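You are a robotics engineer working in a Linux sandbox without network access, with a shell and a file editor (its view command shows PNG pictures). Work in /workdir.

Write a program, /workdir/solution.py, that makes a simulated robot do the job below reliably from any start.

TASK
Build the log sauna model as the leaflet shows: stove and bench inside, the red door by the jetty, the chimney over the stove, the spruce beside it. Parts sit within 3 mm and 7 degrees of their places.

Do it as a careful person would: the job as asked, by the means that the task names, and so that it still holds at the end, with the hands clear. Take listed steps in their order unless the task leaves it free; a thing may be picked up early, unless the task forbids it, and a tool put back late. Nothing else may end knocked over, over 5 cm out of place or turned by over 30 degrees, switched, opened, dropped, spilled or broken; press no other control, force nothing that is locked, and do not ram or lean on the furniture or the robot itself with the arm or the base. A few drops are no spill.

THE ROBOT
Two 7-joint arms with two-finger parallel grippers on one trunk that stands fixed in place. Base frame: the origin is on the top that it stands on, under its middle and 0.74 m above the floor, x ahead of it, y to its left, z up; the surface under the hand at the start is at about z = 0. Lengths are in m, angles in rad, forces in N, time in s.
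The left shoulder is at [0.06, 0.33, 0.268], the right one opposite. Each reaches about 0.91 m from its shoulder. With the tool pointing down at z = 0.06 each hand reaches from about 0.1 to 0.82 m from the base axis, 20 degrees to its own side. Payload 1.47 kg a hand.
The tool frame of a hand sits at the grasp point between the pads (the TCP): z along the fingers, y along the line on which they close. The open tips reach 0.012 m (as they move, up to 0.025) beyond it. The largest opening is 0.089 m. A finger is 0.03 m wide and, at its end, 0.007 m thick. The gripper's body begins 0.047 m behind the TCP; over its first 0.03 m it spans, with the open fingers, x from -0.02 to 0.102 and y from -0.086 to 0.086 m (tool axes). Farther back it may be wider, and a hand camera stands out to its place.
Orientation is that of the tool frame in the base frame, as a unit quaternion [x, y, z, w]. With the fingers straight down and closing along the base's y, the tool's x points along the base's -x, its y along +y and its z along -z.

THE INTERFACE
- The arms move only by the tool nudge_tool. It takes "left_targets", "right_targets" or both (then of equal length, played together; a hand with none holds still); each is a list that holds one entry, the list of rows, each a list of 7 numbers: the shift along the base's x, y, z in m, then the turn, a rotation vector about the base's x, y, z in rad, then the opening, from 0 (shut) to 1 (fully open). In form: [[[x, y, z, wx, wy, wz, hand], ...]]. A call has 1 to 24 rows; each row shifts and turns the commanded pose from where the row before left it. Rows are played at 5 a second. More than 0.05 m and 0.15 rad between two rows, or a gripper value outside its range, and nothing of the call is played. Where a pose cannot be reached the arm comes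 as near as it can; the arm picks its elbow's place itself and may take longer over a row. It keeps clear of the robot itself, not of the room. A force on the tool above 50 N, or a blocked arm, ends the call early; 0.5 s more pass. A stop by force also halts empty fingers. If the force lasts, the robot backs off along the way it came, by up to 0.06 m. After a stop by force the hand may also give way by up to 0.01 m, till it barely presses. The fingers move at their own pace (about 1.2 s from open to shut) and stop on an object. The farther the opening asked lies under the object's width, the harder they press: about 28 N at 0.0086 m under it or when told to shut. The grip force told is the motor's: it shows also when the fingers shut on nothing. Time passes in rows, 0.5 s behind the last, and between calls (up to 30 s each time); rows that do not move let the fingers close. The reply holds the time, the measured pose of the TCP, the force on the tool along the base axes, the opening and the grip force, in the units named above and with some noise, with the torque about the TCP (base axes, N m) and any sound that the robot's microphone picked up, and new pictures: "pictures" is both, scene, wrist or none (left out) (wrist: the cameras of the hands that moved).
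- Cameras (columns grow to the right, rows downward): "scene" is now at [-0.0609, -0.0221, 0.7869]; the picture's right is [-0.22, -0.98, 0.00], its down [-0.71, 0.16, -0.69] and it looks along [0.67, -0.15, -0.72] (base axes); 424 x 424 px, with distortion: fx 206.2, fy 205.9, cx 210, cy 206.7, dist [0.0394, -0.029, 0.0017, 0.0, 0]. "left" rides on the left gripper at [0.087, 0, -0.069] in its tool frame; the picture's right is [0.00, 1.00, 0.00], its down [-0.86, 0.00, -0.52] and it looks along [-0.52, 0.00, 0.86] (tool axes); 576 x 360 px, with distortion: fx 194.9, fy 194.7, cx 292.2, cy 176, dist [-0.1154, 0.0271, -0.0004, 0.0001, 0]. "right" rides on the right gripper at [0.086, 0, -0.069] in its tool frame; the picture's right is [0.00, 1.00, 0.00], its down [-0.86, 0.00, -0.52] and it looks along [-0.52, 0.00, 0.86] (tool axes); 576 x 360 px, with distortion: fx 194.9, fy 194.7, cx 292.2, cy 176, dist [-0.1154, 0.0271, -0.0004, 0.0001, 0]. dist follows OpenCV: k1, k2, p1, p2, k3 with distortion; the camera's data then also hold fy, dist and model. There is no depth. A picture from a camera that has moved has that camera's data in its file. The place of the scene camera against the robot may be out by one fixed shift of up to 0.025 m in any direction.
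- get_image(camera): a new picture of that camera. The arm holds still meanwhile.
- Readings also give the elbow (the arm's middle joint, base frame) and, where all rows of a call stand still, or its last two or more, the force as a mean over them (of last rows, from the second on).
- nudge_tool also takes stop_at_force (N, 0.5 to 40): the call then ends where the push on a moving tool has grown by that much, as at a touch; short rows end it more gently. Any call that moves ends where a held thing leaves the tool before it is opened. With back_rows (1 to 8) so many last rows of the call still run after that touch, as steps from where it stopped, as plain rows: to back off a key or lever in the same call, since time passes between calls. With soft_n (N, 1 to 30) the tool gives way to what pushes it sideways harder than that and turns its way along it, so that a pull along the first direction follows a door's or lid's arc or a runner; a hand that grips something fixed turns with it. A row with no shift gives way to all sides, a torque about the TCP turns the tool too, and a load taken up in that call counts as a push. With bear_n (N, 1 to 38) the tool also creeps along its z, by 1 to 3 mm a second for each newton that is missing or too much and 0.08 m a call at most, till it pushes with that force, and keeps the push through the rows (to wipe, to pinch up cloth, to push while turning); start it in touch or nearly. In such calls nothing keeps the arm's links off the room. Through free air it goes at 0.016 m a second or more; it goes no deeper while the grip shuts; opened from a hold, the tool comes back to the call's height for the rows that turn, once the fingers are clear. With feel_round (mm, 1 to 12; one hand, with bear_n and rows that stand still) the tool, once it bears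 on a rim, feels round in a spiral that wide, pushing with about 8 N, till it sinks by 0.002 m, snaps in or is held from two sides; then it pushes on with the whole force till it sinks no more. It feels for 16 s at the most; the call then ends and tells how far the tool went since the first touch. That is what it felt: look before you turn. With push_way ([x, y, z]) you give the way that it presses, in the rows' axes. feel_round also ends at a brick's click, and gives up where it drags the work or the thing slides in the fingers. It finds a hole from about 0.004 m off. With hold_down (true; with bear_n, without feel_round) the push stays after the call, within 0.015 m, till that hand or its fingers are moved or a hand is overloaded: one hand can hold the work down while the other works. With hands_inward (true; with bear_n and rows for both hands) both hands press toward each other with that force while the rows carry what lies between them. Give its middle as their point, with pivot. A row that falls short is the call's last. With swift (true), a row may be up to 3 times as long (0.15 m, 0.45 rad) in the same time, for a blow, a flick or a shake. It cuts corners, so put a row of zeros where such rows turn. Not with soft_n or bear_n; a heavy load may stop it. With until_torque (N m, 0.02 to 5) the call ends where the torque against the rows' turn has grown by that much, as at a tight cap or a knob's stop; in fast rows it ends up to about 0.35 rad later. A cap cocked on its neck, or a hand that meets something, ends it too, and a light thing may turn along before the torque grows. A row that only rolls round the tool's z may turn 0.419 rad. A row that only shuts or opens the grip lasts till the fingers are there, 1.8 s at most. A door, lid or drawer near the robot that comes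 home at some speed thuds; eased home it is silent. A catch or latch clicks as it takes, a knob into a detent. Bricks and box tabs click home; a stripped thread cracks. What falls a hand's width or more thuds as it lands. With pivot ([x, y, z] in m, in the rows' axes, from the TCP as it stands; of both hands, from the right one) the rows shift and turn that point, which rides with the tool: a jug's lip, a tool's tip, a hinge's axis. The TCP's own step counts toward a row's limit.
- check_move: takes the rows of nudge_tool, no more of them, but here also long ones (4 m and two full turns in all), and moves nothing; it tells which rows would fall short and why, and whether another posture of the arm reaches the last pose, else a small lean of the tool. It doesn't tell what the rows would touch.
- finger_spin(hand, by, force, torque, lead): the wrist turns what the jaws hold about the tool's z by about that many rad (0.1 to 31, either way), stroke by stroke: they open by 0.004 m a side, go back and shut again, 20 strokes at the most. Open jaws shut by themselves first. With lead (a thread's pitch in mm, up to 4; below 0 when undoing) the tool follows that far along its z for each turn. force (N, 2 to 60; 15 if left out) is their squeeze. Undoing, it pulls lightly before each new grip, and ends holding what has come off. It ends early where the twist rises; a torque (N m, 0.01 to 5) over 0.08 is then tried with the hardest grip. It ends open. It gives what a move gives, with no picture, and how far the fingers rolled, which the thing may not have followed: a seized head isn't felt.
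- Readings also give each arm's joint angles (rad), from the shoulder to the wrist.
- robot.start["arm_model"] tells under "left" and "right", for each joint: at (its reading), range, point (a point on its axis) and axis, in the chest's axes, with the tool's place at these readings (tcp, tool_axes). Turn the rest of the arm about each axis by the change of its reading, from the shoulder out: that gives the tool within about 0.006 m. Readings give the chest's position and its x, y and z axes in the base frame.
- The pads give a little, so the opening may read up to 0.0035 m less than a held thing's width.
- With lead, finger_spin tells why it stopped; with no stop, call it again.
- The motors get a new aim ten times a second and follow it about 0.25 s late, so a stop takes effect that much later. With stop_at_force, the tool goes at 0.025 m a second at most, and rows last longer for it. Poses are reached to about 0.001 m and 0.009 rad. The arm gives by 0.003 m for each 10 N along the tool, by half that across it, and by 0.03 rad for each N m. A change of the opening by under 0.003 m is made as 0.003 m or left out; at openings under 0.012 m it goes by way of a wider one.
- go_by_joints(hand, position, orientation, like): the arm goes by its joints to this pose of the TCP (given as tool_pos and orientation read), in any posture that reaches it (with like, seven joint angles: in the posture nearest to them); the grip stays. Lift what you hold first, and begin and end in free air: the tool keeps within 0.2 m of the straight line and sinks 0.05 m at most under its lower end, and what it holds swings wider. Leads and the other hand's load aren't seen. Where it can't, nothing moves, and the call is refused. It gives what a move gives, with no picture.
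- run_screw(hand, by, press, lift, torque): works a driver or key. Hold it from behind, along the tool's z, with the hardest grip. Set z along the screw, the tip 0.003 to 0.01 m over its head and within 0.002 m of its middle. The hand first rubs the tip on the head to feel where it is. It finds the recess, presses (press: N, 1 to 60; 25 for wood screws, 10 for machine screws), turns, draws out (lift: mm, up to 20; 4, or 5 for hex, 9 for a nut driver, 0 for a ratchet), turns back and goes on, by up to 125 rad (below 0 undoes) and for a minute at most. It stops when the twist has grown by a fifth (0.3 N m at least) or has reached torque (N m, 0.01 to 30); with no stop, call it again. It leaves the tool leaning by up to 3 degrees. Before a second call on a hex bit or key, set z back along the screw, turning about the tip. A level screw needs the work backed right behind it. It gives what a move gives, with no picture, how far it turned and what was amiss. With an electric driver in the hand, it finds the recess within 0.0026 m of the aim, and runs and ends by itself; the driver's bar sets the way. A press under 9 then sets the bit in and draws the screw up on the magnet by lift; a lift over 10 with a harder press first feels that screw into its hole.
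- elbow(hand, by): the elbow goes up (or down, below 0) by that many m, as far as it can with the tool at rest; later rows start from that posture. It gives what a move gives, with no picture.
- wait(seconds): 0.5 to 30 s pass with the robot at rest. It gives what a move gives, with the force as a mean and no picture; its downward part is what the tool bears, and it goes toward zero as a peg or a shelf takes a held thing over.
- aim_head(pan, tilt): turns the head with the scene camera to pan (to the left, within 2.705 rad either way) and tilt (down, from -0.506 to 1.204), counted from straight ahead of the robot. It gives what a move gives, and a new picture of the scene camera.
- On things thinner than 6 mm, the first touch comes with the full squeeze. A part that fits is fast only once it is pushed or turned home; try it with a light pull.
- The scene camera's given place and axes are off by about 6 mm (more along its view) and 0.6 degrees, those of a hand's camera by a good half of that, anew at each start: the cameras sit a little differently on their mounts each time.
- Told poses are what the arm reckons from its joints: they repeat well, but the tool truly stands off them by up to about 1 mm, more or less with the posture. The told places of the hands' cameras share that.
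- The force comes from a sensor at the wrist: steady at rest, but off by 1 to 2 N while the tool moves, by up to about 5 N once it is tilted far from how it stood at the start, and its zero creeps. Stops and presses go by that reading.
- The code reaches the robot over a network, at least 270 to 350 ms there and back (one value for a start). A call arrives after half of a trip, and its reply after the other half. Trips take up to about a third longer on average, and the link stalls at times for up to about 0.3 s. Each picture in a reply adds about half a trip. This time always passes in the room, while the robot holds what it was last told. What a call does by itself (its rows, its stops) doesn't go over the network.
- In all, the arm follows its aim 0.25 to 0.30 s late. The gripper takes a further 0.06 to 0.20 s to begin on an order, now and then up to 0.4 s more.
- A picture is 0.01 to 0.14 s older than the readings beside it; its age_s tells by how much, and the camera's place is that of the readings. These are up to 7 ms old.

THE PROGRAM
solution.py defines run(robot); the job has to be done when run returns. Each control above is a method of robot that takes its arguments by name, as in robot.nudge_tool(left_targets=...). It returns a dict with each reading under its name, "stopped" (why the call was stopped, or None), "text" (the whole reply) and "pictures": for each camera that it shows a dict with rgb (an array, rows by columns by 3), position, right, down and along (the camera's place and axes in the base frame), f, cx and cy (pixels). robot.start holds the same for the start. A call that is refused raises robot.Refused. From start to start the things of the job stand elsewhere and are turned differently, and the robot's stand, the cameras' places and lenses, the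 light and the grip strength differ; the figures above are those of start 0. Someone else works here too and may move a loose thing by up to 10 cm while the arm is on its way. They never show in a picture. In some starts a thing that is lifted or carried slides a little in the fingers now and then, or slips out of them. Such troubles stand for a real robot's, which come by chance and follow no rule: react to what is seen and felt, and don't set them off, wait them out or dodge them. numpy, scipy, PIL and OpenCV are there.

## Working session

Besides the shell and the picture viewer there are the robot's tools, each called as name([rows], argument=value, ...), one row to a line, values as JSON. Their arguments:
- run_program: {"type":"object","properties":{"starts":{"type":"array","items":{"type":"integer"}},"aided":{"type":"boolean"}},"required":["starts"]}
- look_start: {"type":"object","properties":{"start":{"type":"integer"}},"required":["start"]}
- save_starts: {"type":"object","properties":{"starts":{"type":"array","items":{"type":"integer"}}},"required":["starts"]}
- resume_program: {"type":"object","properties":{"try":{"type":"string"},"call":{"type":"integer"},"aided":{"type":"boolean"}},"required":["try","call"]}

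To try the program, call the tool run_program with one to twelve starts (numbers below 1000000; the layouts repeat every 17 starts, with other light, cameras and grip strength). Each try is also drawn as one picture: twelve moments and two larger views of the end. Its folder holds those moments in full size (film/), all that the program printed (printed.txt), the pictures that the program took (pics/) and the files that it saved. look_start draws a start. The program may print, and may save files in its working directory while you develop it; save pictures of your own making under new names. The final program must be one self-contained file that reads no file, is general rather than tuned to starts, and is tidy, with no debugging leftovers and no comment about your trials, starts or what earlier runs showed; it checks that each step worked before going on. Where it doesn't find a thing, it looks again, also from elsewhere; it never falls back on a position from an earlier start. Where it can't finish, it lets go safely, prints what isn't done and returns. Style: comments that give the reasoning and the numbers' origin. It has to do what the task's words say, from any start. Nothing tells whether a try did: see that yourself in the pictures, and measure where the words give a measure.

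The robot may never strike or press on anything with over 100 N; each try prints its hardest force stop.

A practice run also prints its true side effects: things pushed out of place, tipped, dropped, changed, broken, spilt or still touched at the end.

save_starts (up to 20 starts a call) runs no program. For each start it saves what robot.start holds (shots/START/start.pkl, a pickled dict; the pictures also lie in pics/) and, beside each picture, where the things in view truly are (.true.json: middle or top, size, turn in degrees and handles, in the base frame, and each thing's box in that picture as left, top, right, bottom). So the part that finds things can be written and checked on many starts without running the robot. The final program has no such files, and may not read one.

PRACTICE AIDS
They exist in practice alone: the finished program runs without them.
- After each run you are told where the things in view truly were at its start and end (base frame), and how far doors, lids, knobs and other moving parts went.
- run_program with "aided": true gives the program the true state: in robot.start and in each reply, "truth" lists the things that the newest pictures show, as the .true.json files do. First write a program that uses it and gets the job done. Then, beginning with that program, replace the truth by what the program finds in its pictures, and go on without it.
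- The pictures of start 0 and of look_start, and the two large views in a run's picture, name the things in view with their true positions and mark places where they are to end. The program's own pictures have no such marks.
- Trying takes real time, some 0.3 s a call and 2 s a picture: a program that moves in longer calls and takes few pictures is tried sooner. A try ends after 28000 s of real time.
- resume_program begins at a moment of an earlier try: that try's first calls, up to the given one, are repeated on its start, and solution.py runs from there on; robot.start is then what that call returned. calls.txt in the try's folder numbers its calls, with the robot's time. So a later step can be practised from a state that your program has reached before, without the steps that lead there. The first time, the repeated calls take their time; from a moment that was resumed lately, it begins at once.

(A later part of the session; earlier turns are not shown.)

```bash
cd /workdir; ls -la src dev runs; wc -l src/*.py
```

```text
dev:
total 9536
drwxr-xr-x  2 agent agent    4096 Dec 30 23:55 .
drwxr-xr-x 10 agent agent    4096 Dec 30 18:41 ..
-rw-r--r--  1 agent agent  357152 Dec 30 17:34 M.npy
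-rw-r--r--  1 agent agent     883 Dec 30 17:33 ba.py
-rw-r--r--  1 agent agent    1339 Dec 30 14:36 basic.py
-rw-r--r--  1 agent agent     619 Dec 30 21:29 cal17.pkl
-rw-r--r--  1 agent agent     451 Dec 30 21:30 cal18.pkl
-rw-r--r--  1 agent agent     451 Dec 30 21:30 cal19.pkl
-rw-r--r--  1 agent agent     619 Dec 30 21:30 cal20.pkl
-rw-r--r--  1 agent agent     619 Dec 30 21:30 cal22.pkl
-rw-r--r--  1 agent agent     451 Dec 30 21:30 cal23.pkl
-rw-r--r--  1 agent agent     619 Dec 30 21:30 cal24.pkl
-rw-r--r--  1 agent agent     451 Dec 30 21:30 cal26.pkl
-rw-r--r--  1 agent agent     451 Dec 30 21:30 cal28.pkl
-rw-r--r--  1 agent agent     451 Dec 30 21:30 cal29.pkl
-rw-r--r--  1 agent agent     451 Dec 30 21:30 cal32.pkl
-rw-r--r--  1 agent agent     451 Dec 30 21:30 cal33.pkl
-rw-r--r--  1 agent agent    4733 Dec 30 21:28 calib.pkl
-rw-r--r--  1 agent agent    2314 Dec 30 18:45 collect.py
-rw-r--r--  1 agent agent 9090067 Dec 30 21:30 colours.pkl
-rw-r--r--  1 agent agent    8947 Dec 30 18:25 explore2.py
-rw-r--r--  1 agent agent    7618 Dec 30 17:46 fit0.py
-rw-r--r--  1 agent agent    5496 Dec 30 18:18 fit1.py
-rw-r--r--  1 agent agent    1173 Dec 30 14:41 geo.py
-rw-r--r--  1 agent agent     335 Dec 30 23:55 jobs.py
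-rw-r--r--  1 agent agent    4108 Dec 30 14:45 kin.py
-rw-r--r--  1 agent agent    5168 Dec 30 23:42 load.py
-rw-r--r--  1 agent agent     811 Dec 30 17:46 m1.py
-rw-r--r--  1 agent agent    1529 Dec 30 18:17 m2.py
-rw-r--r--  1 agent agent    1934 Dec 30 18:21 m3.py
-rw-r--r--  1 agent agent     388 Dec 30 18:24 m4.py
-rw-r--r--  1 agent agent     293 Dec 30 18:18 mounts.pkl
-rw-r--r--  1 agent agent    1188 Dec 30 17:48 pl.pkl
-rw-r--r--  1 agent agent     640 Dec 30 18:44 sheet.py
-rw-r--r--  1 agent agent     596 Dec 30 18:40 t1.py
-rw-r--r--  1 agent agent     954 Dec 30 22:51 t10.py
-rw-r--r--  1 agent agent    1399 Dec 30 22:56 t11.py
-rw-r--r--  1 agent agent     928 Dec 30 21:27 t2.py
-rw-r--r--  1 agent agent    2511 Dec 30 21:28 t3.py
-rw-r--r--  1 agent agent    1388 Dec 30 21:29 t4.py
-rw-r--r--  1 agent agent    1130 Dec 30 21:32 t5.py
-rw-r--r--  1 agent agent    1890 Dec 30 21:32 t6.py
-rw-r--r--  1 agent agent    1190 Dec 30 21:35 t7.py
-rw-r--r--  1 agent agent    1487 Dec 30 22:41 t8.py
-rw-r--r--  1 agent agent    1057 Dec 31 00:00 t9.py
-rw-r--r--  1 agent agent    4589 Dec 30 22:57 tail.py
-rw-r--r--  1 agent agent    4542 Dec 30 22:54 world17.pkl
-rw-r--r--  1 agent agent    4638 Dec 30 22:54 world18.pkl
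-rw-r--r--  1 agent agent    4590 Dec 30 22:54 world19.pkl
-rw-r--r--  1 agent agent    4446 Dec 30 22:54 world20.pkl
-rw-r--r--  1 agent agent    4590 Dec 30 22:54 world22.pkl
-rw-r--r--  1 agent agent    4590 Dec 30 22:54 world23.pkl
-rw-r--r--  1 agent agent    4590 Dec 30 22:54 world24.pkl
-rw-r--r--  1 agent agent    4590 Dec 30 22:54 world26.pkl
-rw-r--r--  1 agent agent    4494 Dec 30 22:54 world28.pkl
-rw-r--r--  1 agent agent    4590 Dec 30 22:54 world29.pkl
-rw-r--r--  1 agent agent    4542 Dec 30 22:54 world32.pkl
-rw-r--r--  1 agent agent    4590 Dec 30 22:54 world33.pkl

runs:
total 104
drwxr-xr-x 24 agent agent  4096 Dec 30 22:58 .
drwxr-xr-x 10 agent agent  4096 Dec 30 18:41 ..
drwxr-xr-x  3 agent agent  4096 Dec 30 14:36 002_start5
drwxr-xr-x  4 agent agent  4096 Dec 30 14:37 003_start0
drwxr-xr-x  4 agent agent  4096 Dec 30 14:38 004_start0
drwxr-xr-x  4 agent agent  4096 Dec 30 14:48 005_start0
drwxr-xr-x  4 agent agent  4096 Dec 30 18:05 006_start0
drwxr-xr-x  4 agent agent  4096 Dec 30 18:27 007_start0
drwxr-xr-x  4 agent agent  4096 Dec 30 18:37 008_start0
drwxr-xr-x  4 agent agent  4096 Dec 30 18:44 009_start12
drwxr-xr-x  4 agent agent  4096 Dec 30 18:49 010_start17
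drwxr-xr-x  4 agent agent  4096 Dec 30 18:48 010_start18
drwxr-xr-x  4 agent agent  4096 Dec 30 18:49 010_start19
drwxr-xr-x  4 agent agent  4096 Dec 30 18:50 010_start20
drwxr-xr-x  4 agent agent  4096 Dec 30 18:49 010_start22
drwxr-xr-x  4 agent agent  4096 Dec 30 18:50 010_start23
drwxr-xr-x  4 agent agent  4096 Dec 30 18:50 010_start24
drwxr-xr-x  4 agent agent  4096 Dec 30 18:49 010_start26
drwxr-xr-x  4 agent agent  4096 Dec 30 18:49 010_start28
drwxr-xr-x  4 agent agent  4096 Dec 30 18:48 010_start29
drwxr-xr-x  4 agent agent  4096 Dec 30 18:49 010_start32
drwxr-xr-x  4 agent agent  4096 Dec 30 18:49 010_start33
drwxr-xr-x  4 agent agent  4096 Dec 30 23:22 011_start0
drwxr-xr-x  4 agent agent 12288 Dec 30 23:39 011_start3

src:
total 120
drwxr-xr-x  2 agent agent  4096 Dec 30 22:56 .
drwxr-xr-x 10 agent agent  4096 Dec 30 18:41 ..
-rw-r--r--  1 agent agent  8419 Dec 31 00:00 10_geometry.py
-rw-r--r--  1 agent agent 12162 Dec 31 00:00 20_parts.py
-rw-r--r--  1 agent agent  7596 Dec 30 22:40 30_reach.py
-rw-r--r--  1 agent agent  6535 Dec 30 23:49 40_camera.py
-rw-r--r--  1 agent agent  7479 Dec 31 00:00 45_fit.py
-rw-r--r--  1 agent agent 16336 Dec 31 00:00 50_search.py
-rw-r--r--  1 agent agent 17454 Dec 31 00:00 55_plan.py
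-rw-r--r--  1 agent agent  5854 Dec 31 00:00 60_arm.py
-rw-r--r--  1 agent agent 11208 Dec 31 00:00 70_workshop.py
-rw-r--r--  1 agent agent  6672 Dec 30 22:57 80_job.py
  204 src/10_geometry.py
  245 src/20_parts.py
  139 src/30_reach.py
  121 src/40_camera.py
  140 src/45_fit.py
  278 src/50_search.py
  294 src/55_plan.py
  123 src/60_arm.py
  224 src/70_workshop.py
  139 src/80_job.py
 1907 total
```

```bash
cd /workdir; cat src/10_geometry.py src/20_parts.py
```

```text
import functools
import itertools
from types import SimpleNamespace

import cv2
import numpy as np
from scipy.ndimage import minimum_filter
from scipy.optimize import linprog
from scipy.spatial import ConvexHull
from scipy.spatial.transform import Rotation

MM = 1e-3
DEG = np.pi / 180
UP = np.array([0.0, 0.0, 1.0])


class Trouble(Exception):
    """A step did not work; the caller may look again and retry."""


# ---------------------------------------------------------------------------
# Poses (4 x 4 matrices) and convex bodies
# ---------------------------------------------------------------------------

def pose(position=(0, 0, 0), rotation=np.eye(3)):
    """A pose, or a stack of poses from stacks of positions and rotations."""
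    position, rotation = np.asarray(position, float), np.asarray(rotation, float)
    T = np.zeros(np.broadcast_shapes(position.shape[:-1], rotation.shape[:-2]) + (4, 4))
    T[..., :3, :3], T[..., :3, 3], T[..., 3, 3] = rotation, position, 1
    return T


def turn(x=0.0, y=0.0, z=0.0):
    """Rotation matrix of a rotation vector (or a stack of them)."""
    return Rotation.from_rotvec(np.stack(np.broadcast_arrays(x, y, z), -1).astype(float)).as_matrix()


def inverse(T):
    return np.linalg.inv(T)


def apply(T, points):
    """Points moved by a pose; a stack of poses gives a stack of point sets."""
    origin = T[:3, 3] if T.ndim == 2 else T[..., None, :3, 3]
    return np.asarray(points) @ np.swapaxes(T[..., :3, :3], -1, -2) + origin


def shifted(T, shift):
    return pose(T[..., :3, 3] + shift, T[..., :3, :3])


def twisted(T, twist):
    """T shifted by twist[:3] and turned by twist[3:] about its own origin (base axes)."""
    twist = np.asarray(twist)
    return pose(T[..., :3, 3] + twist[..., :3], turn(*twist[..., 3:].T) @ T[..., :3, :3])


def twist_between(A, B):
    """The twist that takes pose A to pose B."""
    rotation = Rotation.from_matrix(B[..., :3, :3] @ np.swapaxes(A[..., :3, :3], -1, -2))
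    return np.concatenate([B[..., :3, 3] - A[..., :3, 3], rotation.as_rotvec()], -1)


def gap(A, B):
    """Distance and angle between two poses."""
    twist = twist_between(A, B)
    return length(twist[..., :3]), length(twist[..., 3:])


def length(v):
    return np.linalg.norm(v, axis=-1)


def unit(v):
    return v / (length(v)[..., None] + 1e-12)


def turn_onto(a, b):
    """The smallest rotation that takes direction a to direction b."""
    return Rotation.align_vectors([b], [a])[0].as_matrix()


class Solid:
    """A convex body of one colour, from its corner points in mm."""

    def __init__(self, points, colour):
        points = np.array(points, float) * MM
        hull = ConvexHull(points)
        self.colour = colour
        self.corners = points[hull.vertices]
        self.triangles = points[hull.simplices]
        _, first = np.unique(np.round(hull.equations, 5) + 0.0, axis=0, return_index=True)
        self.planes = hull.equations[first]

    def edges(self):
        """Both ends and both face normals of each edge."""
        on_plane = np.abs(self.corners @ self.planes[:, :3].T + self.planes[:, 3]) < 1e-6
        for a, b in itertools.combinations(range(len(self.corners)), 2):
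            faces = np.flatnonzero(on_plane[a] & on_plane[b])
            if len(faces) == 2:
                yield self.corners[a], self.corners[b], *self.planes[faces, :3]


def box(x0, x1, y0, y1, z0, z1, colour):
    return Solid(list(itertools.product((x0, x1), (y0, y1), (z0, z1))), colour)


def prism(outline, start, end, colour, axis=0):
    """An outline drawn out along the given axis."""
    return Solid([np.insert(np.array(p, float), axis, s) for p in outline for s in (start, end)], colour)


def circle(radius, sides, x=0.0, y=0.0):
    angles = (np.arange(sides) + 0.5) * 2 * np.pi / sides
    return [(x + radius * np.cos(a), y + radius * np.sin(a)) for a in angles]


def cone(r0, r1, z0, z1, colour, sides=16, x=0.0, y=0.0):
    return Solid([(*p, z) for r, z in ((r0, z0), (r1, z1)) for p in circle(r, sides, x, y)], colour)


class Shape:
    """A union of convex solids."""

    def __init__(self, solids, spacing=2 * MM):
        self.solids, self.spacing = solids, spacing
        self.corners = np.vstack([s.corners for s in solids])
        self.low, self.high = self.corners.min(0), self.corners.max(0)
        self.middle = (self.low + self.high) / 2
        self.radius = length(self.corners - self.middle).max()
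        self.colours = np.array([s.colour for s in solids])
        most = max(len(s.planes) for s in solids)
        self.planes = np.array([np.resize(s.planes, (most, 4)) for s in solids])

    def depths(self, points):
        """Distance of points outside each solid (below 0: inside), as its planes tell it."""
        flat = self.planes.reshape(-1, 4)
        heights = np.asarray(points) @ flat[:, :3].T + flat[:, 3]
        return heights.reshape(*heights.shape[:-1], *self.planes.shape[:2]).max(-1)

    def crossings(self, points, rays):
        """Where the lines point + t * ray enter and leave each solid (enter > leave: a miss)."""
        flat, size = self.planes.reshape(-1, 4), (-1, *self.planes.shape[:2])
        height = (points @ flat[:, :3].T + flat[:, 3]).reshape(size)
        rate = (rays @ flat[:, :3].T).reshape(size) + 1e-12
        t = -height / rate
        return np.where(rate < 0, t, -np.inf).max(2), np.where(rate > 0, t, np.inf).min(2)

    def hides(self, points, eye):
        """Which of the points (own frame) lie behind this shape for the eye."""
        rays = eye - points
        hidden = length(np.cross(self.middle - points, unit(rays))) < self.radius
        if hidden.any():
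            enter, leave = self.crossings(points[hidden], rays[hidden])
            hidden[hidden] = (np.maximum(enter, 0) < np.minimum(leave, 1)).any(1)
        return hidden

    @functools.cache
    def skin(self, spacing):
        """Points all over the surface, the corners among them."""
        points = []
        for a, b, c in np.vstack([s.triangles for s in self.solids]):
            n = int(2 * max(length(b - a), length(c - a), length(c - b)) / spacing) + 1
            i, j = np.triu_indices(n + 1)
            points.append(a + np.outer(i, b - a) / n + np.outer(n - j, c - a) / n)
        points = np.vstack(points)
        _, first = np.unique(np.round(points / spacing), axis=0, return_index=True)
        points = np.unique(np.round(np.vstack([self.corners, points[first]]), 6), axis=0)
        return points[self.depths(points).min(1) > -0.1 * MM]

    def balance(self):
        """The centre of its volume."""
        points = np.random.default_rng(0).uniform(self.low, self.high, (5000, 3))
        return points[self.depths(points).min(1) < 0].mean(0)

    def edges(self):
        """Points along the edges that a camera can see, each with its direction and its two faces."""
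        rows = []
        for solid in self.solids:
            for a, b, n1, n2 in solid.edges():
                count = round(length(b - a) / self.spacing)
                rows += [(a + (b - a) * (k + 0.5) / count, unit(b - a), n1, n2) for k in range(count)]
        point, along, n1, n2 = np.array(rows).transpose(1, 0, 2)
        # A small circle round the edge tells a true edge from a buried one
        # and from a flush joint between solids of one colour.
        angles = (np.arange(36) + 0.5) * np.pi / 18
        ring = np.cos(angles)[:, None] * n1[:, None] + np.sin(angles)[:, None] * np.cross(along, n1)[:, None]
        depth = np.stack([self.depths(point + 0.05 * MM * ring[:, k]) for k in range(36)], 1)
        filled = depth.min(2) < 0
        colour = np.unique(self.colours, return_inverse=True)[1][depth.argmin(2)]
        rim = filled & ~(np.roll(filled, 1, 1) & np.roll(filled, -1, 1))
        two_colours = np.where(rim, colour, -1).max(1) > np.where(rim, colour, 99).min(1)
        bend = np.abs(filled.sum(1) - 18) * 10 * DEG
        keep = (filled.sum(1) < 36) & ((bend > 15 * DEG) | two_colours)
        return SimpleNamespace(
            point=point[keep], along=along[keep], n1=n1[keep], n2=n2[keep],
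            outward=unit(-(ring * filled[..., None]).sum(1))[keep],
            convex=filled.sum(1)[keep] < 17,
            # Chamfers and the facets of a round body show only where they form the outline.
            sharp=((bend > 55 * DEG) | two_colours)[keep])


# ---------------------------------------------------------------------------
# The kit. Sizes in mm, measured by fitting these solids to close pictures.
# ---------------------------------------------------------------------------

CABIN_X, CABIN_Y = -22, 18      # middle of the cabin on the plinth; the water lies toward -y
END_WALL, SIDE_WALL = 62, 42    # from that middle to the walls, and so to the logs' notches
NOTCH = 7.6                     # half a notch; a log is 14 wide
COURSE = 20                     # from one log of a wall to the next
LAWN, SOCKET_FLOOR = 20, 12     # heights on the plinth
STOVE_AT, BENCH_AT, SPRUCE_AT = (13, 18), (-55, 18), (92, 30)
COLLAR_X = 35                   # from the roof's middle to the chimney's collar
TRAY_HEIGHT = 9 * MM


def runs_between_notches(half_length, notch_at):
    return ((-half_length, -notch_at - NOTCH), (-notch_at + NOTCH, notch_at - NOTCH),
            (notch_at + NOTCH, half_length))


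def log_shape(half_length, notch_at, door=False):
    top = 9.8
    section = [(sy * y, sz * z) for sy in (1, -1) for sz in (1, -1) for y, z in ((7, top - 2), (5, top))]
    solids = [prism(section, a, b, "wood") for a, b in runs_between_notches(half_length, notch_at)]
    solids += [box(x - NOTCH, x + NOTCH, -7, 7, -4.4, 4.4, "wood") for x in (-notch_at, notch_at)]
    if door:
        solids += [box(-15, 15, 5.6 * s, 8 * s, -9.2, 9.2, "red") for s in (1, -1)]
    return Shape(solids)


def gable_shape():
    solids = [prism([(-60, 4.8), (60, 4.8), (60, 7), (0, 43), (-60, 7)], -7, 7, "wood", axis=1)]
    solids += [box(a, b, -7, 7, 0, 4.8, "wood") for a, b in runs_between_notches(60, SIDE_WALL)]
    return Shape(solids + [box(-7, 7, -7.15, 7.15, 14, 28, "glass")])


def roof_shape():
    def on_slope(x0, x1, y0, y1):
        return prism([(y, z) for y in (y0, y1) for z in (47.7 - 0.6 * abs(y), 59.6)], x0, x1, "slate")

    a, b, c, d = COLLAR_X + np.array([-13.4, -9.3, 9.3, 13.4])
    solids = [prism([(0, 43), (72 * s, 0), (74.3 * s, 3.12), (0, 47.7)], -85, 85, "slate") for s in (1, -1)]
    solids += [on_slope(-85, a, -6, 6), on_slope(d, 85, -6, 6), on_slope(a, b, -9.3, 9.3),
               on_slope(c, d, -9.3, 9.3), on_slope(a, d, 9.3, 13.4), on_slope(a, d, -13.4, -9.3)]
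    # The beam underneath drops between the gables and so sets the roof's place.
    return Shape(solids + [box(-54.4, 54.4, -4, 4, 29, 41, "wood")], 3 * MM)


def block_with_lead_in(x, y, height, colour):
    """A block whose foot is chamfered to find its socket."""
    levels = ((1, 0), (0, 1), (0, height))
    return Solid([(sx * (x - c), sy * (y - c), z) for sx in (1, -1) for sy in (1, -1) for c, z in levels], colour)


def stove_shape():
    stones = [cone(3.6, 3.0, 30.7, 35, "stone", 10, 4 * sx, 4 * sy) for sx in (1, -1) for sy in (1, -1)]
    return Shape([block_with_lead_in(11, 11, 30.7, "iron")] + stones, 1.5 * MM)


def bench_shape():
    return Shape([block_with_lead_in(13, 22, 19, "pale"), box(-13, 0.7, -22, 22, 19, 31.7, "pale")], 1.5 * MM)


def chimney_shape():
    return Shape([block_with_lead_in(9, 9, 37.8, "brick"), box(-10, 10, -10, 10, 37.8, 40.4, "stone"),
                  box(-4.5, 4.5, -4.5, 4.5, 40.4, 40.6, "iron")], 1.5 * MM)


def spruce_shape():
    tiers = ((14.7, 13.5, 16, 28.6), (12.5, 10.7, 28.6, 40), (9.7, 7.8, 40, 53), (6.8, 4.5, 53, 66.7))
    return Shape([block_with_lead_in(10, 10, 8, "grass"), cone(4, 4, 8, 16, "bark", 12)]
                 + [cone(*tier, "fir") for tier in tiers], 1.5 * MM)


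def plinth_shape():
    def layer(x0, x1, y0, y1, holes, colour):
        solids = []
        for a, b, c, d in holes:
            solids += [box(*xy, SOCKET_FLOOR, LAWN, colour) for xy in ((x0, a, y0, y1), (a, b, y0, c), (a, b, d, y1))]
            x0 = b
        return solids + [box(x0, x1, y0, y1, SOCKET_FLOOR, LAWN, colour)]

    def socket(at, x, y):
        return at[0] - x, at[0] + x, at[1] - y, at[1] + y

    floor = (CABIN_X - END_WALL, CABIN_X + END_WALL, CABIN_Y - 49, CABIN_Y + 49)
    solids = [box(-115, 115, -90, 90, 2, SOCKET_FLOOR, "red"), box(-115, 115, -90, -62, SOCKET_FLOOR, 20.2, "water"),
              box(-56, 12, -51.5, -34, LAWN, 22.7, "wood"), box(-33, -11, -88.3, -51.5, LAWN, 22.4, "wood"),
              box(-50, 50, -50, 50, -0.6, 2, "red")]
    solids += layer(-115, 115, -62, 90, [floor, socket(SPRUCE_AT, 10.4, 10.4)], "grass")
    solids += layer(*floor, [socket(BENCH_AT, 13.4, 22.4), socket(STOVE_AT, 11.4, 11.4)], "pale")
    for x in floor[:2]:
        section = [(x + s * w, z) for s in (1, -1) for w, z in ((7, LAWN), (7, 27.8), (5, 29.9))]
        solids += [prism(section, CABIN_Y + a, CABIN_Y + b, "wood", axis=1)
                   for a, b in runs_between_notches(60, SIDE_WALL)]
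        solids += [box(x - 7, x + 7, y - NOTCH, y + NOTCH, LAWN, 24, "wood")
                   for y in (CABIN_Y - SIDE_WALL, CABIN_Y + SIDE_WALL)]
    return Shape(solids, 3 * MM)


def tray_shape(x, y):
    """A board with a felt on it."""
    return Shape([box(-x, x, -y, y, 0, 8.4, "pale"), box(4 - x, x - 4, 4 - y, y - 4, 8.4, 8.7, "felt")], 5 * MM)


LEAFLET_FACE = pose(rotation=turn(y=-30 * DEG))    # an A3 board that leans back, from its lower edge's middle


def leaflet_shape():
    def sheet(back, front, left, right, low, high, colour):
        return Solid(apply(LEAFLET_FACE, box(back, front, left, right, low, high, colour).corners) / MM, colour)

    gussets = [prism([(-5, 0), (-160, 0), (-120, 200)], y - 3, y + 3, "white", axis=1) for y in (-140, 140)]
    return Shape([sheet(-4, 0, -211, 211, 3, 300, "white"), sheet(0, 0.2, 112, 175, 28, 83, "iron"),
                  box(-165, -2, -211, 211, 0, 3, "white")] + gussets, 4 * MM)


def leaflet_marks():
    """Points on the leaflet's twelve pictures, on the paper between them and on its dark plan view."""
    def spots(across, up, reach):
        return apply(LEAFLET_FACE, MM * np.array([(0, a + i, b + j) for a in across for b in up
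                                                  for i, j in circle(reach, 3)]))

    rows = (50, 125, 215)
    return {"white": spots((-203, -102, 0, 102, 203), rows, 3), "print": spots((-152, -51, 51, 152), rows, 10),
            "iron": spots((128, 143, 158), (42, 55, 68), 5)}


class Kind:
    """A sort of thing: its shape, the turns that leave it alike, the sides that it can lie on
    (as the way down in its own frame, upright first) and the lines along which jaws may close on it."""

    def __init__(self, name, shape, symmetries=(), downs=((0, 0, -1),), grip_axes=(), clarity=1.0):
        self.name, self.shape = name, shape
        self.clarity = clarity      # how well it stands out in pictures, against a wooden part
        self.symmetries = pose(rotation=[turn()] + list(symmetries))
        self.downs = unit(np.array(downs, float))
        self.grip_axes = unit(np.array(grip_axes, float).reshape(-1, 3))
        self.is_part = len(grip_axes) > 0

    def resting(self, down, x, y, yaw, ground):
        """Pose(s) of the thing lying on that side with its middle over (x, y)."""
        lying = turn_onto(down, -UP)
        height = -((self.shape.corners - self.shape.middle) @ lying[2]).min()
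        middle = np.stack(np.broadcast_arrays(x, y, ground + height), -1)
        return pose(middle, turn(z=yaw) @ lying) @ pose(-self.shape.middle)


X, Y, Z = np.eye(3)
HALF_TURNS = [turn(*np.pi * axis) for axis in (X, Y, Z)]
QUARTER_TURNS = [turn(z=k * np.pi / 2) for k in (1, 2, 3)]
ROUND_ABOUT = [np.array([np.cos(a), np.sin(a), 0]) for a in np.arange(8) * np.pi / 8]

PLINTH = Kind("plinth", plinth_shape())
NARROW_TRAY = Kind("narrow tray", tray_shape(153, 97), HALF_TURNS[2:])
WIDE_TRAY = Kind("wide tray", tray_shape(148.5, 160), HALF_TURNS[2:])
TRAYS = (NARROW_TRAY, WIDE_TRAY)
LEAFLET = Kind("leaflet", leaflet_shape())
DOOR_LOG = Kind("door log", log_shape(80, END_WALL, door=True), HALF_TURNS, [-Z, Y], [Y, Z])
LONG_LOG = Kind("long log", log_shape(80, END_WALL), HALF_TURNS, [-Z, Y], [Y, Z])
SHORT_LOG = Kind("short log", log_shape(60, SIDE_WALL), HALF_TURNS, [-Z, Y], [Y, Z])
GABLE = Kind("gable", gable_shape(), HALF_TURNS[2:], [-Z, Y, (0.6, 0, 1)], [Y, Z])
ROOF = Kind("roof", roof_shape(), [], [-Z], [Y], clarity=0.75)
STOVE = Kind("stove", stove_shape(), QUARTER_TURNS, [-Z, X, Z], [X, Y, Z], clarity=0.55)
BENCH = Kind("bench", bench_shape(), [], [-Z, -X, X, Y, -Y, (1, 0, 1), Z], [X, Y, Z])
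CHIMNEY = Kind("chimney", chimney_shape(), QUARTER_TURNS, [-Z, (1, 0, -0.027), Z], [X, Y, Z], clarity=0.8)
# A fallen spruce rests on its crown, tip down by 11 degrees, at any roll.
SPRUCE = Kind("spruce", spruce_shape(), QUARTER_TURNS, [-Z] + [a + 0.2 * Z for a in ROUND_ABOUT[:4]], ROUND_ABOUT,
              clarity=0.7)


def building_steps():
    """The leaflet's steps in their order: (kind, its place on the plinth)."""
    def at(x, y, z, yaw=0.0):
        return pose(np.array([x, y, z]) * MM, turn(z=yaw))

    steps = [(BENCH, at(*BENCH_AT, SOCKET_FLOOR)), (STOVE, at(*STOVE_AT, SOCKET_FLOOR))]
    for course in range(3):
        # Side walls start on the lawn, end walls on the sills, half a log higher.
        z = LAWN + 0.3 + (course + 0.5) * COURSE
        steps += [(DOOR_LOG, at(CABIN_X, CABIN_Y - SIDE_WALL, z)), (LONG_LOG, at(CABIN_X, CABIN_Y + SIDE_WALL, z))]
        kind, z = (SHORT_LOG, z + COURSE / 2) if course < 2 else (GABLE, z)
        steps += [(kind, at(CABIN_X + side * END_WALL, CABIN_Y, z, np.pi / 2)) for side in (-1, 1)]
    return steps + [(ROOF, at(CABIN_X, CABIN_Y, z)), (SPRUCE, at(*SPRUCE_AT, SOCKET_FLOOR)),
                    (CHIMNEY, at(CABIN_X + COLLAR_X, CABIN_Y, z + 47.7))]


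# ---------------------------------------------------------------------------
# The hand, in its tool frame
# ---------------------------------------------------------------------------

FULL_OPENING = 0.0887
CAMERA_MOUNT = pose([0.0867, 0, -0.069], turn(-0.4254, -0.4256, 1.5282))    # as the robot tells it


def fingertip(opening):
    """How far the tips reach past the TCP. Each finger swings on 55 mm links, which gives
    the stated 12 mm when open and 25 mm when nearly shut."""
    return np.sqrt(0.055 ** 2 - (opening / 2 - 0.009) ** 2) - 0.030


def hand_pose(position, yaw, pitch=0.0):
    """Fingers down and the camera on the side of yaw; pitch tilts the fingers toward that side."""
    return pose(position, turn(z=yaw) @ turn(y=-np.asarray(pitch)) @ np.diag([1.0, -1, -1]))


@functools.cache
def _hand_shape(opening_mm):
    def link(a, b, radius, half_width):
        return prism(circle(radius, 8, *a) + circle(radius, 8, *b), -half_width, half_width, "finger")

    y, tip = opening_mm / 2, fingertip(opening_mm * MM) / MM
    root, joint = np.array([35, -91]), np.array([y + 26, tip - 61])
    way = (joint - root) / 55
    knuckle = root + 38 * way + 19 * np.array([way[1], -way[0]])
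    solids = []
    for s in (1, -1):
        side = np.array([s, 1])
        inner = (joint + (-15, 15)) * side
        solids += [box(-16, 16, s * y, s * (y + 7), tip - 40, tip, "pad"),
                   box(-8, 8, s * (y + 7), s * (y + 14), tip - 45, tip - 11, "pad"),
                   link(inner, joint * side, 7.5, 8), link(joint * side, knuckle * side, 7.5, 7),
                   link(knuckle * side, root * side, 7.5, 7), link(inner, (20 * s, -76), 6.5, 15)]
    solids += [prism([(-22, -53), (22, -53), (36, -150), (-36, -150)], -48, 48, "body", axis=1),
               box(-54, -25, -18, 18, -122, -78, "body"), cone(42, 42, -200, -150, "body", 8),
               prism([(80, -58), (105, -72), (92, -96), (30, -135), (25, -120), (68, -75)], -16, 16, "camera", axis=1)]
    return Shape(solids)


def hand_shape(opening):
    return _hand_shape(round(opening / MM))


@functools.cache
def _hand_points(opening_mm):
    solids = _hand_shape(opening_mm).solids
    pads = Shape([solid for solid in solids if solid.colour == "pad"]).skin(6 * MM)
    rest = Shape([solid for solid in solids if solid.colour != "pad"]).skin(14 * MM)
    return pads.astype(np.float32), rest.astype(np.float32)


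def hand_points(opening):
    """Points on the fingers' ends, and points on the rest of the hand."""
    return _hand_points(round(opening / MM))
```

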